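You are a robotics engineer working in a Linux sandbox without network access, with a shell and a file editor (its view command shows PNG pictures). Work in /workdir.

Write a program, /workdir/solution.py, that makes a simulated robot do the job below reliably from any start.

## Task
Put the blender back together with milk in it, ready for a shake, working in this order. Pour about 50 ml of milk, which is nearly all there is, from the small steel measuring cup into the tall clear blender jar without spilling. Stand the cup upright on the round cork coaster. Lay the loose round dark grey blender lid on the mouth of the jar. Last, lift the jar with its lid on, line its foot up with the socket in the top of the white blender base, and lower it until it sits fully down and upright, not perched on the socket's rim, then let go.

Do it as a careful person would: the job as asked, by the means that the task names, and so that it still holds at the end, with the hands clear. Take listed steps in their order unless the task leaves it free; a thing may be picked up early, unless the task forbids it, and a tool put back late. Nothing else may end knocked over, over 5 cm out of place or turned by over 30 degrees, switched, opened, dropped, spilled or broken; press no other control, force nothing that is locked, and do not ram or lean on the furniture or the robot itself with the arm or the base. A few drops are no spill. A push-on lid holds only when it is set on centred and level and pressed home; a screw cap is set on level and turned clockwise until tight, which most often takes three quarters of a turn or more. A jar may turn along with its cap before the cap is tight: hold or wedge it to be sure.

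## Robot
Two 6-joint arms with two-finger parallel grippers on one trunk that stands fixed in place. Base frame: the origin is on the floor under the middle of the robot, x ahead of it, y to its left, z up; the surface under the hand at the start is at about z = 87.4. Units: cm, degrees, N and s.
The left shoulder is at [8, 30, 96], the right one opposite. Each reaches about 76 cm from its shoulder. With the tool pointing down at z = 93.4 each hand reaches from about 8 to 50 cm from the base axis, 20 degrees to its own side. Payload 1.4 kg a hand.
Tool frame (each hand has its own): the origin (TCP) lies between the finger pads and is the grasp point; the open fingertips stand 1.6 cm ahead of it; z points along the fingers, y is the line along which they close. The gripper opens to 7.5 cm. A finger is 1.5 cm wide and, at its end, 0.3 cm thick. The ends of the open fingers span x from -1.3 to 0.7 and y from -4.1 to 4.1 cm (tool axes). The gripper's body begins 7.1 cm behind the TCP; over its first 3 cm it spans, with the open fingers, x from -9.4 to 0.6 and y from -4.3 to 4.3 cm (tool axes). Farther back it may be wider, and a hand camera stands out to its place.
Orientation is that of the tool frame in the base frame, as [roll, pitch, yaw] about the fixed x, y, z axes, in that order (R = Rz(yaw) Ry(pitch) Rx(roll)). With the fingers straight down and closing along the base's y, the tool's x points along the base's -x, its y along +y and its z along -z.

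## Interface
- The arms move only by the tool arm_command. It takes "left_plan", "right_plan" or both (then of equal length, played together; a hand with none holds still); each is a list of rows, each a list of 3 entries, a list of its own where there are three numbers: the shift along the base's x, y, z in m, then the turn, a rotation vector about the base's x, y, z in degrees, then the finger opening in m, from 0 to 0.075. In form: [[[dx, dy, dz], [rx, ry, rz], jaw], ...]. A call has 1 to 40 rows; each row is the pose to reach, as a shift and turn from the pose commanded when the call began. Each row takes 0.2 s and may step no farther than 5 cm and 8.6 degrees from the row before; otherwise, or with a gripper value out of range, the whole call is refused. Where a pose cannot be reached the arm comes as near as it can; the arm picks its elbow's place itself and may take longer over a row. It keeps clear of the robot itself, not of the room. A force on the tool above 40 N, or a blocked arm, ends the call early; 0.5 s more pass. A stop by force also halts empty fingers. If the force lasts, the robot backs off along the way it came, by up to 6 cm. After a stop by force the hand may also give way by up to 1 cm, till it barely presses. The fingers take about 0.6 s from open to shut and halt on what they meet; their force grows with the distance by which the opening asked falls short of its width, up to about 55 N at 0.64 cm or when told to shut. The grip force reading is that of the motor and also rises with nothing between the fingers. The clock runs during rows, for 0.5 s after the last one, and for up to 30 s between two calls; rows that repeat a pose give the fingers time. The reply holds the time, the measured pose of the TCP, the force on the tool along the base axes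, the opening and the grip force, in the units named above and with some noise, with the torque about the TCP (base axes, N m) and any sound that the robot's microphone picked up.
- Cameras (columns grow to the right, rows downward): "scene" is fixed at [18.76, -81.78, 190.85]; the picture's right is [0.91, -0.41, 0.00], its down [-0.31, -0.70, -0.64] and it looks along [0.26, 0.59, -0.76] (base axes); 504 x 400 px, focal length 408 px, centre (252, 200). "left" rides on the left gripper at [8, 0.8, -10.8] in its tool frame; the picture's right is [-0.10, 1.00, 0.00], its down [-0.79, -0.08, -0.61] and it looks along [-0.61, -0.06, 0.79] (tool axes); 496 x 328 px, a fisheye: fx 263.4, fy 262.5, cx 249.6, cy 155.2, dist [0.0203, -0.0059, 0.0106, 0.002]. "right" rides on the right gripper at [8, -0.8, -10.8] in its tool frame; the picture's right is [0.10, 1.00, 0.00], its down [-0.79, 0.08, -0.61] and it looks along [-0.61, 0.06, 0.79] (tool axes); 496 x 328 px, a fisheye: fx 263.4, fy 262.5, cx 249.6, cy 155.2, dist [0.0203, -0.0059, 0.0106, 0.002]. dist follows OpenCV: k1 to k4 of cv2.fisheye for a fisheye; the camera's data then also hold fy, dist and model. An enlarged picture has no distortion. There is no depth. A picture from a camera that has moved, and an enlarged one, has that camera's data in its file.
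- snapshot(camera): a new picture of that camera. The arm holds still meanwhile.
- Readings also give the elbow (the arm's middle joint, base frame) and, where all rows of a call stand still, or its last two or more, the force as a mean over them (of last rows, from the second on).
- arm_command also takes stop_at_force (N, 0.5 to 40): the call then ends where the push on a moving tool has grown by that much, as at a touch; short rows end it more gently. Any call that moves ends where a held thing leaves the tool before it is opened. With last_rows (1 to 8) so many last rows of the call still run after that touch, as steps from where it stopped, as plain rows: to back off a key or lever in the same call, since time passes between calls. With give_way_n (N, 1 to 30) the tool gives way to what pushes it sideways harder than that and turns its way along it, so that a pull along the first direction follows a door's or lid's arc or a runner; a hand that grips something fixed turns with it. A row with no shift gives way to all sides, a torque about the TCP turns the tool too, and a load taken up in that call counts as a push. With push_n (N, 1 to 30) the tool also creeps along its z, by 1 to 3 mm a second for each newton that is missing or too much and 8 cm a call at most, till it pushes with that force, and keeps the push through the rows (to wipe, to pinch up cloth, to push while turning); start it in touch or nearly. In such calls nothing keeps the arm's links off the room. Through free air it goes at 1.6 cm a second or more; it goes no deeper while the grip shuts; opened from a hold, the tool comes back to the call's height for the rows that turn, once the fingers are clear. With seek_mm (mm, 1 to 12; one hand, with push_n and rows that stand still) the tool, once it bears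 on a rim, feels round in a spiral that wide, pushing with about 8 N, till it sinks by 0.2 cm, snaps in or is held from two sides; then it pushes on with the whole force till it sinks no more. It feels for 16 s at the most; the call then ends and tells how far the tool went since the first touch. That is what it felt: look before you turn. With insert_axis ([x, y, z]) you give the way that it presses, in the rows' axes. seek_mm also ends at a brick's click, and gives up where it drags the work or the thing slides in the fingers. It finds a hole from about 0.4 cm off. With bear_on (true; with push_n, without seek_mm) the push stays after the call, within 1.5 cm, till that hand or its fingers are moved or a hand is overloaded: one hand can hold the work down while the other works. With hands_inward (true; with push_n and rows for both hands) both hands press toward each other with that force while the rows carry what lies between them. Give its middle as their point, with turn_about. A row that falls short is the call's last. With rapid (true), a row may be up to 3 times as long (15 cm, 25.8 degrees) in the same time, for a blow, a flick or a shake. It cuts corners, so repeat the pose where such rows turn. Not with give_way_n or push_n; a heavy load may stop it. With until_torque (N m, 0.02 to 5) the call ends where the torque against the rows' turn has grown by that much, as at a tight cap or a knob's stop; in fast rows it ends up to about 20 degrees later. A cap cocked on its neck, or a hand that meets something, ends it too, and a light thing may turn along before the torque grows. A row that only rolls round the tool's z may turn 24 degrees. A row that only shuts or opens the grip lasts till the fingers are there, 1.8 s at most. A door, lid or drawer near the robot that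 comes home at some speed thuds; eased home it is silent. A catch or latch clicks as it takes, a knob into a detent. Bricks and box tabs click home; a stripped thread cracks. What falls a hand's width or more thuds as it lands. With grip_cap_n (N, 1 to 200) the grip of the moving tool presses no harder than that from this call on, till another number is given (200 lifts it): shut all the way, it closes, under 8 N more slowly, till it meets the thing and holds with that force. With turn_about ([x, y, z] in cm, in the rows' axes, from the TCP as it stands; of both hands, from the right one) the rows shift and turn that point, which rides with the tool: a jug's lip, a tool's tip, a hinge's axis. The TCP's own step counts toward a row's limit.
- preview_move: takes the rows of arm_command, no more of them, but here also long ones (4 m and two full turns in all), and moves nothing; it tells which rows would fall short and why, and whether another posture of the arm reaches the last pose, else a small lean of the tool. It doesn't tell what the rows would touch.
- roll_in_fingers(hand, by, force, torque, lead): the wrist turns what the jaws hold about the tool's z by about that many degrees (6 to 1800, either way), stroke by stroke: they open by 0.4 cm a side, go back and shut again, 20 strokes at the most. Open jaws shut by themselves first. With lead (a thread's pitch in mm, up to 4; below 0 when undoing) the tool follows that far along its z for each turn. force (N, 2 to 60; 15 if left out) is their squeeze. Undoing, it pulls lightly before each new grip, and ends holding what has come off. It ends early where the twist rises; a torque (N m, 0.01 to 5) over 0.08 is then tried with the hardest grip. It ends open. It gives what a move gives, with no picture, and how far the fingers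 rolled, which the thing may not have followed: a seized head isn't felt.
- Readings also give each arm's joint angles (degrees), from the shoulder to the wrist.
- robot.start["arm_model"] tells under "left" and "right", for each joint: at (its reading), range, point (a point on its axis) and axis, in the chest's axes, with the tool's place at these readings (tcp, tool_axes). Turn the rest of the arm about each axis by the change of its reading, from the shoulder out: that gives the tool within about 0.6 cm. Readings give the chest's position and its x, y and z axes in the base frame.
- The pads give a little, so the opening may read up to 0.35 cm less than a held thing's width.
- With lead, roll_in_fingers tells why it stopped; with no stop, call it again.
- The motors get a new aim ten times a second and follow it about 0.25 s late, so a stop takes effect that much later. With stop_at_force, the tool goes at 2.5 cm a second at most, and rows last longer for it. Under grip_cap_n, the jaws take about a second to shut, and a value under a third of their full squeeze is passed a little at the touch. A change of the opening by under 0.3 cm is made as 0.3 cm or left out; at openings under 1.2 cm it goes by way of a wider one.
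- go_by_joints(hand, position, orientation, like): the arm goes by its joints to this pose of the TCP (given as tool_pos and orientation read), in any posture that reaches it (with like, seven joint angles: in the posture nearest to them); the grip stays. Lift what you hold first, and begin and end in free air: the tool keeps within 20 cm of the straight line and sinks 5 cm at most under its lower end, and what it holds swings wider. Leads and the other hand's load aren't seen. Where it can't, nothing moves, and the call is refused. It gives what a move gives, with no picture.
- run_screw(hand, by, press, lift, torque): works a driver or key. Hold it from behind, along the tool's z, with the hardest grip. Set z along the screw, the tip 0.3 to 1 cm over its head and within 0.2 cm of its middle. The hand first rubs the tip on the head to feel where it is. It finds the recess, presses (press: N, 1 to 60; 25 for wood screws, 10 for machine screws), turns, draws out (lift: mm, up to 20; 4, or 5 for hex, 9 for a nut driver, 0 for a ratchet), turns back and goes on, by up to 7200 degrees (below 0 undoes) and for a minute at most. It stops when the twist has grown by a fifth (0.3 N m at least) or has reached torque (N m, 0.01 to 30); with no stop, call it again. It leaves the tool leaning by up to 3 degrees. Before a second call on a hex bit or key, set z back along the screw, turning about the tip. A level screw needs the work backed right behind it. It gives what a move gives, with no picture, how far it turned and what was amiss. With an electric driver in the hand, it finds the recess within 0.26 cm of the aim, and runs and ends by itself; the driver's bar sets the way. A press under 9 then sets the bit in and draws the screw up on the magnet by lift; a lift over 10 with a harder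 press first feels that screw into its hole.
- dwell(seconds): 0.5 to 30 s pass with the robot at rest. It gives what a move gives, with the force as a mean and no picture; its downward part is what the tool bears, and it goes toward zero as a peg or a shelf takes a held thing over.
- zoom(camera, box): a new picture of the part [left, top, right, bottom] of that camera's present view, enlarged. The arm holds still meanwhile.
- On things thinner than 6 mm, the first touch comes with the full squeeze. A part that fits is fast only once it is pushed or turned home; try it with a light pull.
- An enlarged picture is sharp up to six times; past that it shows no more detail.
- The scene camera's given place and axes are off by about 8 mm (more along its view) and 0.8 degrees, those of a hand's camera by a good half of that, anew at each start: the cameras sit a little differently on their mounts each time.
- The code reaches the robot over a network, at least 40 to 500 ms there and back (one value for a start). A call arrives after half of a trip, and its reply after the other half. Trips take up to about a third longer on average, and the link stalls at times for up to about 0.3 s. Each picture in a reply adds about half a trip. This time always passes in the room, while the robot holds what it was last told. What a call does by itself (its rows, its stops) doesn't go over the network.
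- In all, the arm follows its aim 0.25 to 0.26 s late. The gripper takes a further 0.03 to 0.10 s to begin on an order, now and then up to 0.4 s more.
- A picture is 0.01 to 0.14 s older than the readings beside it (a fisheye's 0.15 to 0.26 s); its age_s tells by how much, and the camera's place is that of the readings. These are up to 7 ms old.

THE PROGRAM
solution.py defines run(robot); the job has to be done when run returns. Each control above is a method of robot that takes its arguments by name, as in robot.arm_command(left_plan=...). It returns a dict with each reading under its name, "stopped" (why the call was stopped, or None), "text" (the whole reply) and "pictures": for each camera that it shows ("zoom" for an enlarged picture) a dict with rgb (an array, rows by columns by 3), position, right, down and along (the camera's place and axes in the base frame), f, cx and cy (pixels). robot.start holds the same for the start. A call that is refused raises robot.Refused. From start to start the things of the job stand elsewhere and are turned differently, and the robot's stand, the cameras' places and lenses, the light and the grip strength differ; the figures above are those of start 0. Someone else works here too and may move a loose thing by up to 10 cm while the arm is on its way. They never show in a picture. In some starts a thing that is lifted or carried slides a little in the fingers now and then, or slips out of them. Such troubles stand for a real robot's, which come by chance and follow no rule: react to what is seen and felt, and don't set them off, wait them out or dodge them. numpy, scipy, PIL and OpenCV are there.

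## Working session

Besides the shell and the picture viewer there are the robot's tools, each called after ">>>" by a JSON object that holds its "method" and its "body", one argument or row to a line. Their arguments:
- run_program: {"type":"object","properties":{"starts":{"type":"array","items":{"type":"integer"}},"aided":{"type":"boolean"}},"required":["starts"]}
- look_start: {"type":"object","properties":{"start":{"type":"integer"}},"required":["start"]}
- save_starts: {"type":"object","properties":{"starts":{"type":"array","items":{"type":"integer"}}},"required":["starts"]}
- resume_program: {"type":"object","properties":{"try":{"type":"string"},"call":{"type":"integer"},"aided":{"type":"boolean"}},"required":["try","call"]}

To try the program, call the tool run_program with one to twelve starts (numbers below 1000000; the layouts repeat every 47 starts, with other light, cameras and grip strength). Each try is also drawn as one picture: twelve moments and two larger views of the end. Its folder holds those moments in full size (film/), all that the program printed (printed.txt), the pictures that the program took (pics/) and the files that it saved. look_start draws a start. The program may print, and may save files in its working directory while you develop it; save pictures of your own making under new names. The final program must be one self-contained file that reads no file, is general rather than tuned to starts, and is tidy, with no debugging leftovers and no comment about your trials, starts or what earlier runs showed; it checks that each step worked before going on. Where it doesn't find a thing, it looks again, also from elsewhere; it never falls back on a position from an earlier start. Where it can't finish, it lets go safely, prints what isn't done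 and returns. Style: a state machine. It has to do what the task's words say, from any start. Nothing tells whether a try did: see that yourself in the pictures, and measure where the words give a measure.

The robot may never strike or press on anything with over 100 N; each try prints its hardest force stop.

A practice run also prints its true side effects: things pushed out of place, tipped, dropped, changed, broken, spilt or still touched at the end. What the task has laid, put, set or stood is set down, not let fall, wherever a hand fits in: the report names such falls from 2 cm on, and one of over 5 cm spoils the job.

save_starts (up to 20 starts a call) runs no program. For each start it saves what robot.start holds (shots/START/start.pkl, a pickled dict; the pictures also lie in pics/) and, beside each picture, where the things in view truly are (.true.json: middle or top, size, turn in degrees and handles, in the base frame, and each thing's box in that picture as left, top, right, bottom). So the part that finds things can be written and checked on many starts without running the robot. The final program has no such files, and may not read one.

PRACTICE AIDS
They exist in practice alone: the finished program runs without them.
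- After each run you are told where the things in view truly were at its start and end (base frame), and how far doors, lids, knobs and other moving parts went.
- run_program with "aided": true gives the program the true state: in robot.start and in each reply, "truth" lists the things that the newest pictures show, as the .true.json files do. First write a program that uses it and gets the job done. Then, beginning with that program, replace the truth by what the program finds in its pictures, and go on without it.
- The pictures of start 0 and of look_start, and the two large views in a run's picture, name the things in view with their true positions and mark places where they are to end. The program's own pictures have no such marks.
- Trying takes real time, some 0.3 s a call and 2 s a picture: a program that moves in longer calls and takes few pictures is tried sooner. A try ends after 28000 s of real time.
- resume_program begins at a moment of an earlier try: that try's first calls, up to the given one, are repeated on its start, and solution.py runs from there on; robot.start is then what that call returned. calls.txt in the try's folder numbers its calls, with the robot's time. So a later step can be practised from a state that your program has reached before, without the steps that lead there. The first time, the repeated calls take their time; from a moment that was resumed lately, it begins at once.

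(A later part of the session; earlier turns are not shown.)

```bash
cd /workdir; cat src/p30_room.py src/p40_routes.py src/p45_body.py
```

```text
# ---------------------------------------------------------------- the things and the room

# A thing's frame lies in the middle of its underside, with x toward its handle.
# The base's frame lies on the counter under its socket.
COUNTER = 91.4
CUP_RIM, CUP_HEIGHT, CUP_HANDLE_END, CUP_HANDLE_WIDTH = 3.9, 5.2, 12.6, 2.0
JAR_RIM, JAR_HEIGHT, FOOT, FOOT_HEIGHT = 7.2, 22.0, 4.8, 3.0
JAR_HANDLE = np.array([[7.0, 0, 20.1], [9.8, 0, 19.9], [11.1, 0, 19.2], [11.5, 0, 17.8],
                       [10.7, 0, 9.0], [9.8, 0, 7.9], [6.0, 0, 7.0]])
TUBE = 0.82
LID_RIM, LID_PLUG, LID_TOP, KNOB, KNOB_TOP = 7.5, 1.0, 1.8, 2.0, 4.2
COASTER_RIM, COASTER_TOP = 4.8, 0.5
SOCKET_INNER, SOCKET_OUTER, SOCKET_FLOOR, SOCKET_RIM = 5.14, 5.77, 13.5, 16.5
LID_ON_JAR = pose(p=(0, 0, JAR_HEIGHT - 0.6))

# Cones are (lower radius, upper radius, lower z, upper z); a wall is an open cone;
# a tube is a line of points with a radius.
SHAPES = {
    "cup": {"cones": [(3.75, CUP_RIM, 0, CUP_HEIGHT)],
            "tube": (np.array([[4.5, 0, 5.0], [11.7, 0, 5.0]]), 1.0)},
    "jar": {"cones": [(FOOT, FOOT, 0, FOOT_HEIGHT), (5.9, 6.8, 4, 16)],
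            "walls": [(6.7, 7.1, 16, JAR_HEIGHT)], "tube": (JAR_HANDLE, TUBE)},
    "lid": {"cones": [(LID_RIM, LID_RIM, 0, LID_TOP)],
            "tube": (np.array([[0, 0, 2.0], [0, 0, 2.4]]), KNOB)},
    "coaster": {"cones": [(COASTER_RIM, COASTER_RIM, 0, COASTER_TOP)]},
    "base": {"cones": [(11.8, 11.8, 0, 8.7), (9, 7.3, 8.7, SOCKET_FLOOR)],
             "walls": [(5.6, 5.6, SOCKET_FLOOR, SOCKET_RIM)]},
}
SHAPES["closed jar"] = {"cones": SHAPES["jar"]["cones"] + [(6.8, 7.3, 16, 22), (LID_RIM, LID_RIM, 22, 23.2),
                                                           (KNOB, KNOB, 23.2, 25.7)], "tube": SHAPES["jar"]["tube"]}

# Furniture and appliances to keep clear of: boxes as (x, x, y, y, z, z) and upright drums as
# (x, y, radius, height). The frame of the "kitchen" lies where the base is first seen.
COUNTER_EDGE, STRIP_RIGHT, STRIP_LEFT = -40.0, -39.0, 60.0
WORKTOPS = np.array([[COUNTER_EDGE - 0.5, 99, -200, 200, -99, 0], [-200, 99, -200, STRIP_RIGHT, -99, 0.5]])
FURNITURE = np.array([[-12, 99, -200, 200, 51, 200], [-13, 99, -200, -32, 0, 22],
                      [-200, 99, -200, -47, 0, 17], [-46, 99, -200, -48, 0, 40],
                      [-36, 99, STRIP_LEFT, 200, 0, 9]])
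APPLIANCES = np.array([[2, -20.3, 9.5, 25], [-7, -23.5, 5, 22], [-6.8, -14.6, 2.4, 5],
                       [1.3, 31.2, 14.1, 13], [1.3, 31.2, 11.5, 19], [1.3, 17.5, 4.5, 13.5], [1.3, 45, 4.5, 13.5]])
TRUNK = np.array([[-20, 13, -39, 39, 0, 90], [-9, 2, -5, 5, 0, 250],
                  [0, 12, 24, 36, 0, 100], [0, 12, -36, -24, 0, 100]])


def rounded(*excess):
    """Distance to a solid from how far a point lies beyond it along each of its axes."""
    outside = np.sqrt(sum(np.maximum(e, 0) ** 2 for e in excess))
    return outside + np.minimum(np.maximum.reduce(excess), 0)


def box_distance(X, boxes):
    return np.minimum.reduce([rounded(*[np.maximum(b[2 * i] - X[..., i], X[..., i] - b[2 * i + 1])
                                        for i in range(3)]) for b in boxes])


def shape_distance(name, X):
    shape, r, z = SHAPES[name], np.hypot(X[..., 0], X[..., 1]), X[..., 2]
    found = []
    for kind in ("cones", "walls"):
        for r0, r1, z0, z1 in shape.get(kind, ()):
            out = r - np.interp(z, [z0, z1], [r0, r1])
            found.append(rounded(out if kind == "cones" else np.abs(out) - 0.15, np.maximum(z0 - z, z - z1)))
    if "tube" in shape:
        points, radius = shape["tube"]
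        for a, d in zip(points, np.diff(points, axis=0)):
            t = np.clip((X - a) @ d / (d @ d), 0, 1)
            found.append(np.linalg.norm(X - a - t[..., None] * d, axis=-1) - radius)
    return np.minimum.reduce(found)


def ring(radius, z, n=48):
    a = np.arange(n) * 2 * np.pi / n
    return np.c_[radius * np.cos(a), radius * np.sin(a), np.full(n, z)]


def along(points, step):
    """Evenly spaced points on a line through the given ones."""
    s = np.r_[0, np.cumsum(np.linalg.norm(np.diff(points, axis=0), axis=1))]
    t = np.linspace(0, s[-1], int(s[-1] / step) + 2)
    return np.stack([np.interp(t, s, c) for c in np.transpose(points)], -1)


def skin_of(name):
    """Small balls on the surface of a thing."""
    shape, parts = SHAPES[name], []
    for r0, r1, z0, z1 in shape["cones"] + shape.get("walls", []):
        for r, z in along([[r0, z0], [r1, z1]], 5.0):
            parts.append(np.c_[ring(r, z, 14), np.zeros(14)])
    parts.append(np.c_[ring(shape["cones"][0][0] / 2, 0, 6), np.zeros(6)])
    if "tube" in shape:
        line = along(shape["tube"][0], 2.5)
        parts.append(np.c_[line, np.full(len(line), shape["tube"][1])])
    return np.vstack(parts)


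SKIN = {name: skin_of(name) for name in SHAPES}


def ball_gap(A, B):
    """Least gap between two sets of balls; either may be stacked."""
    a, b = A[..., :3], B[..., :3]
    square = (a * a).sum(-1)[..., None] + (b * b).sum(-1)[..., None, :] - 2 * a @ np.swapaxes(b, -1, -2)
    return (np.sqrt(np.maximum(square, 0)) - A[..., 3:] - B[..., None, :, 3]).min((-1, -2))


def room_gap(balls, things, worktop=True):
    """Least gap of balls (..., n, 4) from the things and the kitchen."""
    X, found = balls[..., :3], []
    for name, T in without(things, "kitchen").items():
        found.append(shape_distance(name, (X - T[:3, 3]) @ T[:3, :3]))
    if "kitchen" in things:
        L = X - things["kitchen"][:3, 3]
        found.append(box_distance(L, np.vstack([FURNITURE, WORKTOPS]) if worktop else FURNITURE))
        found += [rounded(np.hypot(L[..., 0] - x, L[..., 1] - y) - r, L[..., 2] - h) for x, y, r, h in APPLIANCES]
    else:
        found.append(box_distance(X, [[30, 200, -200, 200, 0, COUNTER + 24]]))
    return (np.minimum.reduce(found) - balls[..., 3]).min(-1)


def without(things, *names):
    return {name: T for name, T in things.items() if name not in names}


# ---------------------------------------------------------------- routes

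TRAVEL_GAP = 1.8


def find_route(start, goal, scale, spread, gap_of, rng):
    """States that lead from start to goal around obstacles, by a lazily checked road map.

    The gap that is asked for grows from what the two ends have to TRAVEL_GAP.
    """
    ends = np.array([start, goal])
    at_ends = gap_of(ends) - 0.15

    def free(states):
        far = np.linalg.norm((states[:, None] - ends) / scale, axis=-1)
        return gap_of(states) > np.minimum(TRAVEL_GAP, (at_ends + 0.12 * far).min(1))

    def leg(a, b):
        return np.linspace(a, b, int(np.abs((b - a) / scale).max()) + 2)

    if free(leg(start, goal)).all():
        return leg(start, goal)
    for wider in (1.0, 1.6, 2.4):
        t = np.clip(rng.uniform(-0.2, 1.2, (700, 1)), 0, 1)
        nodes = start + t * (goal - start) + wider * spread * rng.normal(size=(700, len(goal))) * rng.random(t.shape)
        nodes = np.vstack([ends, nodes[free(nodes)][:130]])
        cost = np.linalg.norm((nodes[:, None] - nodes) / scale, axis=-1) + 3.0
        checked = {}
        for _ in range(350):
            length, before = dijkstra(cost, indices=0, return_predecessors=True)
            if length[1] > 1e5:
                break
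            chain = [1]
            while chain[0]:
                chain.insert(0, before[chain[0]])
            for i, j in zip(chain, chain[1:]):
                if (i, j) not in checked:
                    checked[i, j] = checked[j, i] = free(leg(nodes[i], nodes[j])).all()
                if not checked[i, j]:
                    cost[i, j] = cost[j, i] = 1e6
                    break
            else:
                return np.vstack([start] + [leg(nodes[i], nodes[j])[1:] for i, j in zip(chain, chain[1:])])
    return None


def paced(poses, step, angle):
    """Splits a path into the rows of several calls, each starting and ending gently."""
    lengths = np.maximum(np.linalg.norm(np.diff(poses[:, :3, 3], axis=0), axis=1) / step,
                         np.linalg.norm(turn_between(poses[:-1], poses[1:]), axis=1) / angle)
    s = np.r_[0, np.cumsum(lengths + 1e-6)]
    turning, calls = Slerp(s, Rotation.from_matrix(poses[:, :3, :3])), int(s[-1] / 24) + 1
    t = np.linspace(0, 1, int(1.5 * s[-1] / calls) + 2)[1:]
    for k in range(calls):
        at = np.minimum((k + t * t * (3 - 2 * t)) / calls, 1) * s[-1]
        yield pose(turning(at).as_matrix(), np.stack([np.interp(at, s, c) for c in poses[:, :3, 3].T], -1))


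class Stopped(Trouble):
    """The robot ended a move early."""


class Arm:
    """An arm with its readings. Poses are true ones, joint angles are those that it reads.

    Its errors are the offsets of six joints, the shift of its stand and the slip of its camera mount.
    """

    ERROR_SPREAD = np.array([0.8, 0.6, 0.8, 2.5, 2.5, 3.0, 1.2, 0.3, 0.3, 0.4, 0.4, 0.5, 0.35, 0.35, 0.35])
    FRICTION_LAG = np.array([0.18, 0.25, 0.32, 0.28, 0.25, 0.28])
    STIFFNESS = np.array([80.0, 80, 80, 10, 10, 10])
    MOST_TRAIL = 6.0

    def __init__(self, robot, hand):
        self.robot, self.hand = robot, hand
        self.errors, self.lag, self.jaw = np.zeros(15), np.zeros(6), WIDE
        self.load = np.zeros(4)
        self.read(robot.start)
        self.aim = self.meant = self.q
        self.mount = inv(forward(hand, self.q)) @ View(robot.start["pictures"][hand]).T

    def read(self, reply):
        R = Rotation.from_euler("xyz", reply[self.hand + "_orientation"], degrees=True).as_matrix()
        self.q = inverse(self.hand, pose(R, reply[self.hand + "_tool_pos"]))
        if np.isnan(self.q).any():
            self.q = np.delete(reply[self.hand + "_joint angles"], 2)
        self.width = reply[self.hand + "_gripper_width"]
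        self.force = np.array(reply[self.hand + "_contact_force"])

    def tool(self, q=None, errors=None):
        q, e = self.q if q is None else q, self.errors if errors is None else errors
        return shifted(forward(self.hand, q + e[:6]), e[6:9])

    def camera(self, q=None, errors=None):
        return self.tool(q, errors) @ nudge(self.mount, (self.errors if errors is None else errors)[9:])

    def joints(self, T):
        return inverse(self.hand, shifted(T, -self.errors[6:9])) - self.errors[:6]

    def room(self, q):
        return np.minimum(joint_room(q), joint_room(q + self.errors[:6]) + 2)

    def balls(self, q=None, jaw=None):
        q, jaw = self.q if q is None else q, self.width if jaw is None else jaw
        return arm_balls(self.hand, q + self.errors[:6], jaw) + np.r_[self.errors[6:9], 0]

    def gap(self, q, jaw, things, others=None):
        """Least gap of the arm from the room, the trunk, itself and the balls in others."""
        balls = self.balls(q, jaw)
        outer = balls[..., :-len(FORE_BALLS) - len(UPPER_BALLS), :]
        gaps = [room_gap(balls, things), (box_distance(outer[..., :3], TRUNK) - outer[..., 3]).min(-1),
                ball_gap(outer[..., :-len(WRIST_BALLS), :], balls[..., -len(UPPER_BALLS):, :])]
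        if others is not None:
            gaps.append(ball_gap(balls, others) - 2.0)
        return np.minimum.reduce(gaps)

    def route(self, goal, things, others, rng):
        """Tool poses that take the empty hand to another posture, or None."""
        def gap_of(q):
            return np.where(joint_room(q) > room, self.gap(q, self.jaw, things, others), -99)

        room = min(joint_room(np.array([self.q, goal])).min() - 0.5, 2.0)
        states = find_route(self.q, goal, np.array([1.5, 1.5, 2, 3, 4, 6]), np.array([20, 25, 25, 25, 25, 35]),
                            gap_of, rng)
        return None if states is None else self.tool(states)

    def sag(self, q):
        """Degrees by which each joint gives under the load (its centre times its weight, and its weight)."""
        moment = forward(self.hand, q + np.eye(7, 6, -1))[:, 2] @ self.load / 100
        return np.degrees(np.degrees(moment[1:] - moment[0]) / self.STIFFNESS)

    def _take(self, reply, aim):
        self.read(reply)
        self.aim = self.q if reply["stopped"] else aim
        if reply["stopped"]:
            raise Stopped(reply["stopped"])

    def by_joints(self, aim):
        T = forward(self.hand, aim)
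        angles = Rotation.from_matrix(T[:3, :3]).as_euler("xyz", degrees=True)
        self._take(self.robot.go_by_joints(hand=self.hand, position=T[:3, 3].tolist(), orientation=angles.tolist(),
                                           like=np.insert(aim, 2, 0).tolist()), aim)

    def by_rows(self, aims, **options):
        begin = forward(self.hand, self.aim)
        rows = through([begin] + list(forward(self.hand, aims)), 4.9, 8.5)[1:]
        plan = [[((T[:3, 3] - begin[:3, 3]) / 100).tolist(), turn_between(begin, T).tolist(), self.jaw / 100]
                for T in rows]
        self._take(self.robot.arm_command(**{self.hand + "_plan": plan}, **options), aims[-1])

    def _play(self, aims, expected):
        """Rows count a tool that ends far behind its aim as blocked, so heavy loads go by the joints."""
        places = forward(self.hand, np.array([self.aim] + aims))[:, :3, 3]
        if np.linalg.norm(places[-1] - forward(self.hand, expected)[:3, 3]) < self.MOST_TRAIL:
            return self.by_rows(aims)
        way = np.cumsum(np.linalg.norm(np.diff(places, axis=0), axis=1))
        for share in np.linspace(0, 1, int(way[-1] / 5) + 2)[1:-1]:
            self.by_joints(aims[np.abs(way - share * way[-1]).argmin()])
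        self.by_joints(aims[-1])

    def follow(self, poses, step=3.5, angle=7.0, touching=False):
        """Moves along the poses; each joint's aim leads by what friction and the load take away.

        In touch with something, it goes on from where it was meant to be, so that pressure does not build up.
        """
        for part in paced(through([self.tool(self.meant if touching else self.q)] + list(poses)), step, angle):
            wanted, begin = self.joints(part), self.meant if touching else self.q
            if np.isnan(wanted).any():
                raise Trouble("a pose on the way is out of reach")
            rest, aims = self.aim - begin - self.lag - self.sag(begin), []
            for before, q in zip(np.vstack([begin, wanted]), wanted):
                self.lag = np.clip(self.lag + 4 * (q - before), -self.FRICTION_LAG, self.FRICTION_LAG)
                aims.append(q + self.lag + self.sag(q) + rest)
            self.meant = wanted[-1]
            self._play(aims, self.meant)

    def bear(self, weight, centre=(0, 0, 0)):
        """Takes up or gives up a load without moving."""
        bare = self.aim - self.sag(self.q)
        self.load = weight * np.r_[centre, 1.0]
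        self._play(list(np.linspace(self.aim, bare + self.sag(self.q), 7)[1:]), self.q)

    def relax(self):
        """Aims at where the arm is, so that it does not spring when the fingers open."""
        self.load, self.lag = np.zeros(4), np.zeros(6)
        self.meant = self.q
        self._play(list(np.linspace(self.aim, self.q, 4)[1:]), self.q)

    def miss(self, T):
        """How far the tool is from T, with a degree counted as 0.15 cm."""
        now = self.tool()
        return max(np.linalg.norm(now[:3, 3] - T[:3, 3]), 0.15 * np.linalg.norm(turn_between(now, T)))

    def settle(self, T, within=0.15):
        for _ in range(5):
            if self.miss(T) < within:
                return
            self.follow([T], 1.0, 2.5)

    def set_jaw(self, jaw, **options):
        self.jaw = jaw
        self.by_rows([self.aim] * 3, **options)
```

```bash
cd /workdir; cat src/p50_camera.py src/p55_calibration.py src/p60_outlines.py
```

```text
# ---------------------------------------------------------------- pictures


class View:
    """A picture with its lens and the pose T of its camera (x right, y down, z along)."""

    def __init__(self, picture, T=None):
        self.rgb = np.ascontiguousarray(picture["rgb"])
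        self.grey = cv2.cvtColor(self.rgb, cv2.COLOR_RGB2GRAY).astype(np.float32)
        u, _, vt = np.linalg.svd(np.array([picture["right"], picture["down"], picture["along"]]).T)
        self.given = pose(u @ vt, picture["position"])
        self.T = self.given if T is None else T
        self.focal = np.array([picture["f"], picture.get("fy", picture["f"])])
        self.centre = np.array([picture["cx"], picture["cy"]]) - 0.5
        self.fisheye = np.array(picture["dist"]) if picture.get("model") == "fisheye" else None
        self.size = np.array(self.grey.shape[::-1])

    @property
    def eye(self):
        return self.T[:3, 3]

    def _stretch(self, angle):
        return 1 + np.polyval(np.r_[self.fisheye[::-1], 0], angle * angle)

    def project(self, X, T=None):
        T = self.T if T is None else T
        d = (X - T[:3, 3]) @ T[:3, :3]
        if self.fisheye is None:
            return d[..., :2] / np.maximum(d[..., 2:], 1e-3) * self.focal + self.centre
        r = np.hypot(d[..., 0], d[..., 1]) + 1e-9
        angle = np.minimum(np.arctan2(r, d[..., 2]), 1.6)
        return d[..., :2] * (angle * self._stretch(angle) / r)[..., None] * self.focal + self.centre

    def ground(self, X, T):
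        """Where points seen on the counter lie if the camera stands at T instead."""
        d = (X - self.eye) @ self.T[:3, :3] @ T[:3, :3].T
        return T[:3, 3] + d * (COUNTER - T[2, 3]) / d[..., 2:]

    def inside(self, uv, border=2):
        return ((uv > border) & (uv < self.size - 1 - border)).all(-1)


def hidden(eye, X, balls, margin=0.3):
    """Which of the points X (n, 3) lie behind one of the balls, seen from the eye."""
    far = np.linalg.norm(X - eye, axis=-1, keepdims=True)
    c = balls[:, :3] - eye
    depth = (X - eye) / far @ c.T
    aside = (c * c).sum(-1) - depth ** 2
    return ((depth > 0.5) & (depth < far) & (aside < (balls[:, 3] + margin) ** 2)).any(-1)


class CounterMap:
    """The counter's grain seen from above by the scene camera; hand pictures are located on it."""

    CELL = 0.125
    CORNER = np.array([28.0, -80.0])
    GRID = np.dstack(np.meshgrid(np.arange(28, 84, CELL), np.arange(-80, 52, CELL), COUNTER))

    def __init__(self, views):
        grey, self.known = np.zeros(self.GRID.shape[:2], np.float32), np.zeros(self.GRID.shape[:2], bool)
        for view in views:
            top, seen = self._from_above(view)
            grey[seen] = top[seen]
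            self.known |= seen
        self.grain = self._grain(grey, self.known)
        self.sift = cv2.SIFT_create(contrastThreshold=0.03)
        self.spots, self.marks = self._features(self.grain, self.known)

    def _points(self, cells):
        return np.c_[np.asarray(cells) * self.CELL + self.CORNER, np.full(len(cells), COUNTER)]

    def _from_above(self, view):
        uv = view.project(self.GRID).astype(np.float32)
        top = cv2.remap(view.grey, uv, None, cv2.INTER_CUBIC)
        d = self.GRID - view.eye
        pixel = (d * d).sum(-1) / np.abs(d[..., 2]) / view.focal[0]
        return top, view.inside(uv) & (pixel < 0.55) & (top > 0.3 * np.percentile(view.grey, 80))

    @staticmethod
    def _grain(grey, seen):
        weight, log = seen.astype(np.float32), np.log(np.maximum(grey, 8))
        mean = cv2.GaussianBlur(log * weight, (0, 0), 12) / (cv2.GaussianBlur(weight, (0, 0), 12) + 1e-6)
        return np.clip(128 + 260 * cv2.GaussianBlur((log - mean) * weight, (0, 0), 1.2), 0, 255).astype(np.uint8)

    def _features(self, grain, seen):
        keys, marks = self.sift.detectAndCompute(grain, cv2.erode(seen.astype(np.uint8), np.ones((7, 7))))
        return np.array([k.pt for k in keys]), marks

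    def _feature_pairs(self, view):
        top, seen = self._from_above(view)
        spots, marks = self._features(self._grain(top, seen), seen)
        if len(spots) < 12:
            return [], []
        near = cdist(spots, self.spots) < 12 / self.CELL
        unlike = cdist(marks, self.marks) + 1e4 * ~near
        best, rows = np.argsort(unlike, 1)[:, :2], np.arange(len(spots))
        good = unlike[rows, best[:, 0]] < 0.85 * unlike[rows, best[:, 1]]
        if good.sum() < 12:
            return [], []
        a, b = spots[good], self.spots[best[good, 0]]
        agree = cv2.findHomography(a, b, cv2.RANSAC, 3.0, maxIters=5000)[1].ravel() > 0
        return a[agree], b[agree]

    def _patch_pairs(self, view, half=12, search=5):
        top, seen = self._from_above(view)
        grain, wide = self._grain(top, seen), half + search
        usable = cv2.blur((seen & self.known).astype(np.float32), (2 * half + 1,) * 2) > 0.95
        a, b = [], []
        for y, x in np.argwhere(usable[wide:-wide:half, wide:-wide:half]) * half + wide:
            c = cv2.matchTemplate(self.grain[y - wide:y + wide + 1, x - wide:x + wide + 1],
                                  grain[y - half:y + half + 1, x - half:x + half + 1], cv2.TM_CCOEFF_NORMED)
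            _, best, _, (i, j) = cv2.minMaxLoc(c)
            if best < 0.8 or min(i, j) == 0 or max(i, j) == 2 * search:
                continue
            c = c[j - 1:j + 2, i - 1:i + 2]
            mixed = (c[2, 2] + c[0, 0] - c[2, 0] - c[0, 2]) / 4
            curve = np.array([[c[1, 2] + c[1, 0] - 2 * best, mixed], [mixed, c[2, 1] + c[0, 1] - 2 * best]])
            if np.linalg.eigvalsh(curve).max() < -0.01:
                slope = np.array([c[1, 2] - c[1, 0], c[2, 1] - c[0, 1]]) / 2
                a.append([x, y])
                b.append(np.array([x + i - search, y + j - search]) - np.linalg.solve(curve, slope))
        return a, b

    def locate(self, view, rough):
        """Corrects view.T by the grain. Gives the matched pixels and places, or None."""
        first = view.T
        for pairs in [self._feature_pairs] * rough + [self._patch_pairs] * 2:
            a, b = pairs(view)
            if len(a) < 20:
                view.T = first
                return None
            uv, X, T = view.project(self._points(a)), self._points(b), view.T
            fit = least_squares(lambda x: (view.project(X, nudge(T, x)) - uv).ravel(), np.zeros(6),
                                loss="cauchy", f_scale=0.5)
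            view.T = nudge(T, fit.x)
        good = np.linalg.norm(fit.fun.reshape(-1, 2), axis=1) < 1.0
        if good.sum() < 45:
            view.T = first
            return None
        return uv[good], X[good]


def calibrate(scene, arms, sightings):
    """Finds the true pose of the scene camera and sets the errors of the arms.

    A sighting is (arm, joint angles, hand view, pixels, places on the counter as the scene view shows them).
    """
    given, starts = scene.given, [view.T for _, _, view, _, _ in sightings]
    own = {arm: slice(6 + 15 * i, 21 + 15 * i) for i, arm in enumerate(arms)}
    shared = 6 + 15 * len(arms)
    spread = np.r_[[0.8] * 6, np.tile(Arm.ERROR_SPREAD, len(arms))]

    def misfit(i, x):
        arm, q, view, uv, X = sightings[i]
        C, model = nudge(starts[i], x[shared + 6 * i:][:6]), arm.camera(q, x[own[arm]])
        off = (view.project(scene.ground(X, nudge(given, x[:6])), C) - uv).ravel() / 0.35
        return np.r_[off / (1 + off * off / 4) ** 0.25, (C[:3, 3] - model[:3, 3]) / 0.1, turn_between(model, C) / 0.25]

    x = np.r_[scene.eye - given[:3, 3], turn_between(given, scene.T), *(arm.errors for arm in arms),
              np.zeros(6 * len(sightings))]
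    for _ in range(5):
        weight = np.r_[spread ** -2, np.zeros(len(x) - shared)]
        normal, slope = np.diag(weight), weight * x
        for i, (arm, *_) in enumerate(sightings):
            columns, r = np.r_[0:6, own[arm], shared + 6 * i + np.arange(6)], misfit(i, x)
            J = np.stack([misfit(i, x + 1e-4 * (np.arange(len(x)) == c)) - r for c in columns], 1) / 1e-4
            normal[np.ix_(columns, columns)] += J.T @ J
            slope[columns] += J.T @ r
        x -= np.linalg.solve(normal, slope)
    for arm in arms:
        arm.errors = x[own[arm]]
    return nudge(given, x[:6])


# ---------------------------------------------------------------- finding things by their outlines


def edge(points, thick=0.0, seen_from=(0, 0), dark=0.0, weight=1.0):
    """Rows of an outline. Each holds a place and its direction, the offset from there to the silhouette
    of a round body, two directions from which the edge shows, the side that is darker, and a weight."""
    columns = [points, unit(np.gradient(points, axis=0)), *seen_from]
    numbers = np.broadcast_arrays(thick, dark * weight, weight * (dark == 0), points[:, 0])[:3]
    return np.c_[np.hstack([np.broadcast_to(c, points.shape) for c in columns]), np.transpose(numbers)]


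def hoop(radius, z, half=0, above=0, step=0.6, **kind):
    """A level circle, or its near (1) or far (-1) half, as seen from above (1) or below (-1)."""
    n = int(2 * np.pi * radius / step)
    return edge(ring(radius, z, n), seen_from=(half * ring(1, 0, n), above * UP), **kind)


def flanks(line, radius, step=0.6, dark=0.0, **kind):
    """Both silhouettes of a round body along a line."""
    rows = along(np.c_[line, np.broadcast_to(radius, len(line))], step)
    return np.vstack([edge(rows[:, :3], s * rows[:, 3], dark=s * dark, **kind) for s in (1, -1)])


def upright_line(*heights):
    return np.outer(heights, UP)


def raised(outline, height):
    return outline + np.r_[0, 0, height, np.zeros(outline.shape[1] - 3)]


CUP_HANDLE = along([[5.2, -0.72, 5.0], [11.6, -1.0, 5.0], [12.3, -0.7, 5.0], [12.6, 0, 5.0],
                    [12.3, 0.7, 5.0], [11.6, 1.0, 5.0], [5.2, 0.72, 5.0]], 0.4)
CUP_OUTLINE = np.vstack([hoop(3.8, 5.17, step=0.35), hoop(3.55, 0.2, half=1, weight=0.5),
                         flanks(upright_line(0.6, 4.6), [3.6, 3.72], weight=0.5)])
FOOT_OUTLINE = np.vstack([hoop(4.76, 0, half=1, above=1, dark=1, step=0.4), flanks(upright_line(0.2, 2.2), 4.78, dark=1),
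                          hoop(4.84, 3.15, half=1, weight=0.5), hoop(5.6, 4.5, half=1, weight=0.5)])
GLASS_OUTLINE = np.vstack([FOOT_OUTLINE, flanks(upright_line(5.5, 21.5), [5.84, 7.18])])
HANDLE_OUTLINE = flanks(JAR_HANDLE, TUBE, 0.4)
LID_OUTLINE = np.vstack([hoop(7.42, 1.7, half=-1, above=1, dark=1), hoop(7.42, 1.7, half=1, above=1),
                         hoop(7.35, 0.9, half=1, above=1, weight=0.5), hoop(KNOB, 4.25, above=1, step=0.4),
                         flanks(upright_line(2.0, 4.1), KNOB, 0.4)])

# For each thing the part that looks the same from all round, and the part that tells its heading.
OUTLINES = {
    "cup": (CUP_OUTLINE, edge(CUP_HANDLE)),
    "jar": (np.vstack([GLASS_OUTLINE, hoop(7.1, 22.05), hoop(4.8, 3.0, half=-1, above=1, dark=1)]), HANDLE_OUTLINE),
    "closed jar": (np.vstack([GLASS_OUTLINE, raised(LID_OUTLINE, LID_ON_JAR[2, 3])]), HANDLE_OUTLINE),
    "lid": (LID_OUTLINE, None),
    "coaster": (hoop(4.76, COASTER_TOP, step=0.4), None),
    "base": (np.vstack([hoop(SOCKET_INNER, SOCKET_RIM), hoop(SOCKET_OUTER, SOCKET_RIM),
                        hoop(SOCKET_INNER, SOCKET_FLOOR, half=-1, weight=0.5)]), None),
}


# The least scores of these parts at which a thing counts as seen, and a ball (x, z, radius) around it.
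LEAST = {"cup": (0.40, 0.30), "jar": (0.27, 0.20), "closed jar": (0.30, 0.20),
         "lid": (0.42,), "coaster": (0.42,), "base": (0.36,)}
BOUNDS = {"cup": (4, 3, 9.5), "jar": (1, 11, 15), "closed jar": (1, 12, 16),
          "lid": (0, 2, 9), "coaster": (0, 0, 7), "base": (0, 15, 8)}


def bounds(name, T):
    x, z, radius = BOUNDS[name]
    return placed(T, [[x, 0, z]])[0], radius


def whole(name):
    return np.vstack([part for part in OUTLINES[name] if part is not None])


class Look:
    """The direction of the edges in a view, whatever their contrast, except where balls hide them."""

    BLURS = np.array([0.6, 1.0, 1.5, 2.2, 3.3, 5.0])

    def __init__(self, view, balls=()):
        self.view, self.blurred = view, {}
        log = np.log(view.rgb.astype(np.float32) + 12)
        grey, colour = log.mean(2), cv2.GaussianBlur(log[..., 0] - log[..., 2], (0, 0), 1.0)
        fine = cv2.GaussianBlur(grey, (0, 0), 0.5) - 0.8 * cv2.GaussianBlur(grey, (0, 0), 1.5)
        slopes = [cv2.Scharr(c, -1, 1, 0) + 1j * cv2.Scharr(c, -1, 0, 1) for c in (fine, colour, grey)]
        power = np.abs(slopes[0]) ** 2 + np.abs(slopes[1]) ** 2
        either = (slopes[0] ** 2 + slopes[1] ** 2) / (power + 2 * np.median(power) + 1e-6)
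        signed = slopes[2] / np.sqrt(np.abs(slopes[2]) ** 2 + 4 * np.median(np.abs(slopes[2]) ** 2) + 1e-6)
        self.maps = np.dstack([either.real, either.imag, signed.real, signed.imag]).astype(np.float32)
        self.free = np.ones(grey.shape, np.float32)
        for *centre, radius in balls:
            sight = unit(centre - view.eye)
            if sight @ view.T[:3, 2] > 0.2:
                across = unit(np.cross(sight, view.T[:3, 0]))
                rim = centre + ring(radius, 0, 12) @ [across, np.cross(sight, across), sight]
                cv2.fillConvexPoly(self.free, view.project(rim).round().astype(np.int32), 0)

    def _lookup(self, uv, pixels):
        blur = self.BLURS[np.abs(self.BLURS - pixels).argmin()]
        if blur not in self.blurred:
            soft = cv2.GaussianBlur(self.maps, (0, 0), blur)
            self.blurred[blur] = np.pad(np.dstack([soft * self.free[..., None], self.free]), ((1, 1), (1, 1), (0, 0)))
        u, v = (np.clip(uv[..., i] + 1.5, 0, self.view.size[i] + 1).astype(int) for i in (0, 1))
        return self.blurred[blur][v, u]

    def match(self, outline, T, grain):
        """Summed agreement of the outline at the poses T with the edges, and the summed weight that shows."""
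        view = self.view
        X, way = placed(T, outline[:, :3]), outline[:, 3:6] @ np.swapaxes(T[..., :3, :3], -1, -2)
        to_eye = ((view.eye - T[..., None, :3, 3]) @ T[..., :3, :3]) - outline[:, :3]
        shows = ((to_eye * outline[:, 6:9]).sum(-1) >= 0) & ((to_eye * outline[:, 9:12]).sum(-1) >= 0)
        X = X + outline[:, 12:13] * unit(np.cross(way, view.eye - X))
        uv = view.project(X)
        dx, dy = np.moveaxis(unit(view.project(X + 0.05 * way) - uv), -1, 0)
        pixels = grain * view.focal[0] / np.linalg.norm(to_eye[0], axis=-1).mean()
        c, s, gx, gy, free = np.moveaxis(self._lookup(uv, pixels), -1, 0)
        dark, plain = outline[:, 13] * shows, outline[:, 14] * shows
        found = plain * (c * (dy * dy - dx * dx) - 2 * s * dx * dy) + dark * (gy * dx - gx * dy)
        return found.sum(-1), ((plain + np.abs(dark)) * free).sum(-1)


def agreement(looks, outline, poses, grain=0.03):
    """How well an outline lies on the edges at each pose, up to 1; edges are blurred by about grain cm."""
    sums = np.hstack([np.sum([look.match(outline, some, grain) for look in looks], 0)
                      for some in np.array_split(poses, len(poses) // 400 + 1)])
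    return sums[0] / np.maximum(sums[1], 0.4 * np.abs(outline[:, 13:]).sum())


def score(looks, outline, T):
    return agreement(looks, outline, T[None])[0]


def share_seen(looks, outline, T):
    return max(look.match(outline, T[None], 0.03)[1][0] for look in looks) / np.abs(outline[:, 13:]).sum()


def best_places(looks, outline, T, xs, ys, count=1):
    """The best distinct poses among those shifted from T over a level grid."""
    poses = shifted(T, np.dstack(np.meshgrid(xs, ys, 0.0)))
    step = xs[1] - xs[0]
    found = agreement(looks, outline, poses.reshape(-1, 4, 4), 0.6 * step).reshape(poses.shape[:2])
    peaks = found == maximum_filter(found, int(2.5 / step))
    return poses[peaks][np.argsort(-found[peaks])[:count]]


def polish(looks, outline, T, frame, spread):
    """The best pose near T, by the cross-entropy method; spread is that of shifts and turns in the frame."""
    rng, spread, local = np.random.default_rng(0), np.asarray(spread, float), inv(frame) @ T
    mean, cov = np.zeros(6), np.eye(6)

    def poses_of(x):
        return frame @ pose(turn(x[..., 3:] * spread[3:]), x[..., :3] * spread[:3]) @ local

    for _ in range(12):
        x = rng.multivariate_normal(mean, cov, 70 * np.count_nonzero(spread))
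        poses = poses_of(x)
        grain = 0.3 * placed(poses, outline[::8, :3]).std(0).mean()
        found = agreement(looks, outline, poses, grain) - 0.002 * (x * x) @ (spread > 0)
        best = x[np.argsort(-found)[:len(x) // 7]]
        mean, cov = best.mean(0), 0.8 * np.cov(best.T) + 0.2 * cov
    return poses_of(mean)


def fit_standing(looks, name, T, reach):
    """The pose of a standing thing within reach of T, and how sure that is: from 1 on it counts as seen."""
    body, handle = OUTLINES[name]
    steps = np.arange(-reach, reach + 0.01, 0.15 + reach / 80)
    T = best_places(looks, body, T, steps, steps)[0]
    T = polish(looks, body, T, T, [0.15, 0.15, 0, 0, 0, 0])
    if handle is not None:
        poses = T @ standing(0, 0, 0, np.arange(0, 360, 0.7))
        T = poses[agreement(looks, handle, poses, 0.08).argmax()]
        T = polish(looks, whole(name), T, T, [0.05, 0.05, 0, 0, 0, 0.7])
    return T, min(score(looks, part, T) / least for part, least in zip(OUTLINES[name], LEAST[name]))


CUP_INNER, CUP_FLOOR = 3.7, 0.1


def milk_seen(looks, cup):
    """Millilitres in a standing cup, from the height at which the milk meets the far wall."""
    levels, found = np.arange(CUP_FLOOR, 3.2, 0.02), 0
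    for look in looks:
        arc = edge(ring(CUP_INNER, 0, 120)[40:81])
        poses = standing(cup[0, 3], cup[1, 3], cup[2, 3] + levels, bearing(look.view.eye - cup[:3, 3]))
        found = found + agreement([look], arc, poses)
    return np.pi * CUP_INNER ** 2 * (levels[np.argmax(found)] - CUP_FLOOR)


def tilt_that_leaves(millilitres):
    """The tilt at which the cup holds no more than this."""
    tilts, x = np.arange(90, 20, -0.5), np.linspace(-CUP_INNER, CUP_INNER, 200)
    depth = np.maximum(CUP_HEIGHT - CUP_FLOOR - np.outer(np.tan(np.radians(tilts)), CUP_INNER - x), 0)
    return np.interp(millilitres, depth @ np.sqrt(CUP_INNER ** 2 - x * x) * 2 * (x[1] - x[0]), tilts)
```

```bash
cd /workdir; cat src/p65_plans.py src/p70_senses.py
```

```text
# ---------------------------------------------------------------- grips and plans

# T is the tool in the thing's frame, and back the way from there to where the open hand waits.
# The opening lies between the two widths while the thing is held. A cup pours toward lip.
Grip = namedtuple("Grip", "T back jaw widths cost lip", defaults=[0.0])


def jar_grips():
    """The fingers cross the handle, so that the jar's weight bears on their faces."""
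    for across, depth, cost in ((58, 3.0, 0), (74, 3.2, 0), (90, 3.0, 0), (99, 2.0, 1), (107, 0.6, 5)):
        for side, lean, z in product((1, -1), (74, 82, 90, 98), (11, 13, 15)):
            T = pose(spin(1, 5.2) @ pointing(180 + side * across, lean), [9.88 + 0.091 * z, 0, z]) @ pose(p=depth * UP)
            yield Grip(T, -(depth + 4.2) * T[:3, 2], 3.6, (1.1, 2.0), abs(lean - 90) / 30 + cost)


def cup_grips():
    """By the edges of the handle, or else by the rim, away from where it pours."""
    for lean, lip in product((-30, -15, 0, 15, 30, 42, 52), (90, -90)):
        yield Grip(pose(pointing(180, lean), [7.8, 0, 4.8]), 4 * UP, 4.6, (1.3, 2.2), 0.5 * (lean < 0), lip)
    for place, side, lean in product((-110, -85, -60, -40, 40, 60, 85, 110), (1, -1), (25, 45)):
        T = standing(0, 0, 0, place) @ pose(pointing(90 * side, lean), [3.75, 0, CUP_HEIGHT - 0.6])
        yield Grip(T, 4.5 * UP, 3.6, (0.1, 1.2), 2.0, place + 180)


def lid_grips():
    for heading, lean in product(range(-75, 76, 25), (40, 52)):
        yield Grip(pose(pointing(heading, lean), 3.3 * UP), 3.5 * UP, 6.8, (3.4, 4.3), 0.0)


GRIPS = {"jar": list(jar_grips()), "cup": list(cup_grips()), "lid": list(lid_grips())}
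GRIPS["closed jar"] = GRIPS["jar"]
HEADINGS = np.arange(0, 360, 15.0)
LIFT, MOST_TILT, MOVE_COST = 2.5, 97.0, 4.0


def shortfall(value, least, enough):
    """Nothing where the value is enough, more as it nears the least, and infinite below that."""
    return np.where(value > least, 2 * (np.maximum(enough - value, 0) / (enough - least)) ** 2, np.inf)


def strain(arm, chain, jaw, things):
    """How awkward it is for the tool to pass through a chain of poses (links, ..., 4, 4)."""
    q = arm.joints(np.asarray(chain))
    cost = shortfall(arm.room(q).min(0), 2, 14)
    fine = np.flatnonzero(np.isfinite(cost))
    for some in np.array_split(fine, len(fine) // 500 + 1):
        gaps = arm.gap(q.reshape(len(q), -1, 6)[:, some], jaw, things)
        cost.flat[some] += shortfall(gaps.min(0), 0.5, 2.2)
    return cost


def grip_strain(arm, grip, poses, things):
    """The strain of taking or leaving a thing at these poses."""
    T = poses @ grip.T
    chain = [T, poses @ shifted(grip.T, grip.back)]
    reaches = arm.room(arm.joints(shifted(T, LIFT * UP))) > 2
    return np.where(reaches, strain(arm, chain, grip.jaw, things) + grip.cost / 2, np.inf)


def turned(T):
    """A pose in all headings."""
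    return T @ standing(0, 0, 0, HEADINGS)


def free_places(name, things):
    """Poses on the counter at which a thing may be put down."""
    x, y = np.meshgrid(COUNTER_EDGE + np.arange(7.5, 21, 4), np.arange(-12, 46, 5.0))
    poses = turned(shifted(things["kitchen"], np.c_[x.ravel(), y.ravel(), 0 * x.ravel()])[:, None]).reshape(-1, 4, 4)
    return poses[room_gap(moved_balls(poses, SKIN[name]), without(things, name), worktop=False) > 2.0]


def pouring(jar, grip, heading, tilt):
    """The pose of the cup as it pours toward a heading, with all of it above the jar's mouth."""
    R = spin(2, heading) @ spin(1, tilt) @ spin(2, -grip.lip)
    high = JAR_HEIGHT + np.maximum(1.8, 1.4 + CUP_HEIGHT * np.cos(np.radians(tilt)))
    lip = jar[:3, 3] + spin(2, heading) @ [-1.5, 0, 0] + np.multiply.outer(high, UP)
    return pose(R, lip - R @ spin(2, grip.lip) @ [CUP_RIM, 0, CUP_HEIGHT])


def pour_strain(arm, grip, things):
    """For each heading, the strain of pouring that way."""
    cups = np.array([pouring(things["jar"], grip, HEADINGS, tilt) for tilt in (0, 35, 70, MOST_TILT)])
    clear = room_gap(moved_balls(cups, SKIN["cup"]), without(things, "cup")).min(0) > 0.6
    return np.where(clear, strain(arm, cups @ grip.T, grip.widths[1], without(things, "cup")), np.inf)


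def coaster_places(things):
    return turned(shifted(things["coaster"], COASTER_TOP * UP))


def coaster_strain(arm, grip, things):
    """For each heading, the strain of standing the cup on the coaster."""
    places, others = coaster_places(things), without(things, "cup", "coaster")
    clear = room_gap(moved_balls(places, SKIN["cup"]), others) > 0.4
    return np.where(clear, grip_strain(arm, grip, places, others), np.inf)


def lid_places(jars):
    return turned((jars @ LID_ON_JAR)[..., None, :, :])


def lid_strain(arm, grip, things, jars):
    """For each pose of the jar and each heading, the strain of laying the lid on it."""
    places = lid_places(jars)
    return strain(arm, [places @ grip.T, places @ shifted(grip.T, grip.back)], grip.jaw, without(things, "lid", "jar"))


def lid_strain_at(arms, things, jars):
    """For each pose of the jar, the least strain of laying the lid on it."""
    spots, index = np.unique(jars[:, :3, 3].round(2), axis=0, return_inverse=True)
    costs = [lid_strain(arm, grip, things, pose(p=spots)).min(-1) for arm in arms for grip in GRIPS["lid"][:2]]
    return np.min(costs, 0)[index.ravel()]


def seat_places(things):
    return turned(shifted(things["base"], SOCKET_FLOOR * UP))


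def seat_strain(arm, grip, things, eye):
    """For each heading, the strain of seating the jar; the arm should not hide the socket from the eye."""
    seats = seat_places(things)
    chain = [seats @ shifted(grip.T, d) for d in (0 * UP, (SOCKET_RIM - SOCKET_FLOOR + LIFT) * UP, grip.back)]
    cost = strain(arm, chain, grip.jaw, without(things, "jar", "closed jar", "lid"))
    rim = placed(things["base"], ring(SOCKET_OUTER, SOCKET_RIM, 16))
    for i in np.flatnonzero(np.isfinite(cost)):
        cost[i] += 1.5 * hidden(eye, rim, arm.balls(arm.joints(chain[1][i]), 1.5)).mean()
    return cost


Move = namedtuple("Move", "cost arm grip place")


def plan_move(name, T, arms, things, finish_with, finish_from, usable):
    """The first grip of the cheapest way to a goal, and the place for the thing if it must be put down.

    finish_with(arm, grip) is the cost of finishing with that grip, finish_from(poses) that of the pose
    from which the thing is taken for the last time, and usable(arm, grip) the cost of beginning with a grip.
    """
    pairs = list(product(arms, GRIPS[name]))
    now, finish = (np.array([cost(arm, grip) for arm, grip in pairs]) for cost in (usable, finish_with))
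    direct = now + finish + finish_from(T[None])[0]
    best = Move(direct.min(), *pairs[direct.argmin()], None)
    places = free_places(name, things)
    if best.cost < MOVE_COST + 1 or not len(places):
        return best
    table = np.array([grip_strain(arm, grip, places, without(things, name)) for arm, grip in pairs])
    left = (table + finish[:, None]).min(0) + finish_from(places)
    for _ in range(3):
        left = np.minimum(left, MOVE_COST + (table + (table + left).min(1, keepdims=True)).min(0))
    total = now[:, None] + MOVE_COST + table + left + apart(places, T) / 40
    i, k = np.unravel_index(total.argmin(), total.shape)
    return best if best.cost <= total[i, k] else Move(total[i, k], *pairs[i], places[k])


# ---------------------------------------------------------------- moving about and looking

# T is the pose of the thing in the tool's frame.
Held = namedtuple("Held", "name arm grip T")


class Moved(Trouble):
    """A thing is no longer where it was seen."""


class Body:
    """Both arms and the three cameras, with what is known of the things."""

    STRIPS = [(50, -46), (50, -13), (50, 20)]
    SIGHT = unit(np.array([0, -0.25, 1.0]))

    def __init__(self, robot):
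        self.robot, self.rng = robot, np.random.default_rng(0)
        self.arms = [Arm(robot, hand) for hand in SIDE]
        self.scene = View(robot.start["pictures"]["scene"])
        self.things, self.held, self.strips, self.map = {}, None, [], None

    def other(self, arm):
        return self.arms[arm is self.arms[0]]

    def free_arms(self):
        return [arm for arm in self.arms if not self.held or arm is not self.held.arm]

    def held_pose(self):
        return self.held.arm.tool() @ self.held.T

    def in_way_of(self, arm):
        """Balls of the other arm and of what it holds."""
        balls = self.other(arm).balls()
        if self.held and self.held.arm is not arm:
            return np.vstack([balls, moved_balls(self.held_pose(), SKIN[self.held.name])])
        return balls

    def travel(self, arm, path, watched, step, angle):
        """Follows a path, and looks twice on the way whether the watched thing is still in its place."""
        left = np.linalg.norm(path[:, :3, 3] - path[-1, :3, 3], axis=1)
        stops = sorted({np.argmax(left < far) for far in (24, 11) if watched and left[0] > far + 3})
        for i, leg in enumerate(np.split(path, stops)):
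            if i:
                self.watch(watched)
            arm.follow(leg, step, angle)

    def go(self, arm, q, watched=None):
        path = arm.route(q, self.things, self.in_way_of(arm), self.rng)
        if path is None:
            raise Trouble(f"there is no free way for the {arm.hand} arm")
        self.travel(arm, path, watched, 4.5, 8.0)

    def park(self, *arms):
        for arm in arms or self.free_arms():
            if np.abs(arm.q - PARKED).max() > 5:
                self.go(arm, PARKED)

    def reach_any(self, arm, postures):
        """Goes to the first of the postures to which there is a way; tells whether there was one."""
        for q in postures[:3]:
            path = arm.route(q, self.things, self.in_way_of(arm), self.rng)
            if path is not None:
                self.travel(arm, path, None, 4.5, 8.0)
                return True
        return False

    def viewpoints(self, arm, name, T, distances, slopes):
        """Free postures from which the hand's camera sees a thing, nearest first."""
        middle, radius = bounds(name, T)
        heading, lean, roll, far = self.rng.uniform([-130, -15, -50, distances[0]], [130, 80, 50, distances[1]], (4000, 4)).T
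        cameras = pose(pointing(heading, lean, roll)) @ arm.mount
        sight = cameras[:, :3, :3] @ self.SIGHT
        eyes, slope = middle - far[:, None] * sight, -np.degrees(np.arcsin(sight[:, 2]))
        q = arm.joints(pose(cameras[:, :3, :3], eyes) @ inv(arm.mount))
        fine = np.flatnonzero((arm.room(q) > 8) & (slope > slopes[0]) & (slope < slopes[1]))[:400]
        q, others = q[fine], self.in_way_of(arm)
        rays = np.linspace(np.c_[eyes[fine], np.ones(len(q))], np.r_[middle, radius / 3], 14, axis=1)[:, :11]
        clear = np.minimum(room_gap(rays, without(self.things, name, "coaster"), worktop=False), ball_gap(rays, others)) > 0
        q = q[clear & (arm.gap(q, arm.jaw, self.things, others) > 3.5)]
        return q[np.argsort(np.linalg.norm(q - arm.q, axis=1) - 3 * np.minimum(arm.room(q), 20))]

    def enlarged(self, camera, wide, middle, radius):
        uv = wide.project(middle + radius * unit(self.rng.normal(size=(200, 3))))
        span = np.clip(np.ptp(uv, axis=0), wide.size / 6, wide.size)
        low = np.clip((uv.min(0) + uv.max(0) - span) / 2, 0, wide.size - span)
        view = View(self.robot.zoom(camera=camera, box=[int(c) for c in np.r_[low, low + span]])["pictures"]["zoom"])
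        view.T = wide.T @ inv(wide.given) @ view.given
        return view

    def hand_view(self, arm):
        return View(self.robot.snapshot(camera=arm.hand)["pictures"][arm.hand], arm.camera())

    def look_at(self, view, middle):
        """The edges of a view, without those of the arms in front of a place."""
        balls = np.vstack([arm.balls() for arm in self.arms])
        far = np.linalg.norm(balls[:, :3] - view.eye, axis=1)
        return Look(view, balls[(far > balls[:, 3] + 1.5) & (far < np.linalg.norm(middle - view.eye) + 4)])

    def looks(self, name, T, reach=0.0, hand=None, helper=None):
        """Looks at a thing by the scene camera, the camera of the working hand and, enlarged, that of a helper."""
        middle, radius = bounds(name, T)
        views = [self.enlarged("scene", self.scene, middle, radius + reach)]
        if hand:
            views.append(self.hand_view(hand))
        if helper:
            wide = self.hand_view(helper)
            self.map.locate(wide, rough=False) or self.map.locate(wide, rough=True)
            views.append(self.enlarged(helper.hand, wide, middle, radius + reach))
        return [self.look_at(view, middle) for view in views]

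    def watch(self, name):
        T, outline = self.things[name], OUTLINES[name][0]
        looks = self.looks(name, T, 2.0)
        if share_seen(looks, outline, T) > 0.35 and score(looks, outline, T) < 0.5 * LEAST[name][0]:
            raise Moved(name)

    def spot(self, name, T, reach, **cameras):
        """Notes where a thing stands if it is seen within reach of T; tells whether it is."""
        T, sure = fit_standing(self.looks(name, T, reach, **cameras), name, T, reach)
        if sure < 1:
            return False
        if reach > 4:
            return self.spot(name, T, 0.8, **cameras)
        self.things[name] = T
        return True

    def candidates(self, name, looks):
        """The likeliest places for a thing anywhere on the counter."""
        x, y = (np.arange(*span, 0.3) for span in (((60, 92), (-50, 5)) if name == "base" else ((30, 72), (-70, 45))))
        places = best_places(looks, OUTLINES[name][0][::3], standing(0, 0, COUNTER), x, y, 12)
        fits = sorted((fit_standing(looks, name, T, 0.5) for T in places), key=lambda fit: -fit[1])
        return [T for T, _ in fits[:3]]

    def find(self, name):
        """Finds a standing thing: where it was, near there, anywhere, and then with the hands' cameras."""
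        last = self.things.get(name)
        if last is not None:
            if self.spot(name, last, 1.5) or self.spot(name, last, 12):
                return
            self.park()
            if self.spot(name, last, 12):
                return
        self.take_strips()
        views = self.strips + [self.enlarged("scene", self.scene, np.array([76, -22, COUNTER + 16]), 26)] * (name == "base")
        guesses = self.candidates(name, [self.look_at(view, np.array([50, 0, COUNTER])) for view in views])
        if any(self.spot(name, T, 1.5) for T in guesses):
            return
        sweep = [standing(48, y, COUNTER) for y in (-40, -15, 15)] * (name != "base")
        for T in [last] * (last is not None) + guesses[:1] + sweep:
            for arm in sorted(self.free_arms(), key=lambda a: -SIDE[a.hand] * T[1, 3]):
                if self.reach_any(arm, self.viewpoints(arm, name, T, (30, 45), (35, 80))):
                    seen = self.spot(name, T, 12, helper=arm)
                    self.park(arm)
                    if seen:
                        return
        raise Trouble(f"the {name} is not to be found")

    def take_strips(self):
        self.strips = [self.enlarged("scene", self.scene, np.array([x, y, COUNTER + 2]), 22) for x, y in self.STRIPS]

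    def calibration_postures(self, arm, count):
        """Postures that show the counter to the hand's camera and differ as much as may be."""
        q = self.rng.uniform(JOINT_LOW, JOINT_HIGH, (60000, 6))
        q[:, 0] = self.rng.uniform(-25, 55, len(q))
        q = q[joint_room(q) > 12]
        C = arm.camera(q)
        sight, high = C[:, :3, :3] @ self.SIGHT, C[:, 2, 3] - COUNTER
        x, y, _ = (C[:, :3, 3] - sight * (high / sight[:, 2])[:, None] - self.things["kitchen"][:3, 3]).T
        q = q[(sight[:, 2] < -0.55) & (high > 15) & (x > -34) & (x < -18) & (y > -25) & (y < 45)]
        q = q[arm.gap(q, WIDE, self.things) > 5.5]
        chosen = [q[0]]
        while len(chosen) < count:
            chosen.append(q[cdist(q / q.std(0), chosen / q.std(0)).min(1).argmax()])
        return chosen

    def sightings(self, arm):
        """Pictures of the counter from many postures, each located on the map."""
        found = []
        for _ in range(3):
            todo = self.calibration_postures(arm, 8)
            while todo and len(found) < 8:
                if self.reach_any(arm, [todo.pop(cdist([arm.q], todo).argmin())]):
                    view = self.hand_view(arm)
                    match = self.map.locate(view, rough=True)
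                    if match:
                        some = self.rng.permutation(len(match[0]))[:60]
                        found.append((arm, arm.q, view, match[0][some], match[1][some]))
            if len(found) >= 5:
                self.park(arm)
                return found
        raise Trouble(f"the {arm.hand} camera does not recognise the counter")

    def calibrate(self):
        """Finds the errors of the arms and the cameras, so that all agree on where things are."""
        T = calibrate(self.scene, self.arms, [s for arm in self.arms for s in self.sightings(arm)])
        for name, old in self.things.items():
            self.things[name] = standing(*self.scene.ground(old[:3, 3], T), heading_of(old))
        for view in [self.scene] + self.strips:
            view.T = T
        self.map = CounterMap(self.strips)
```

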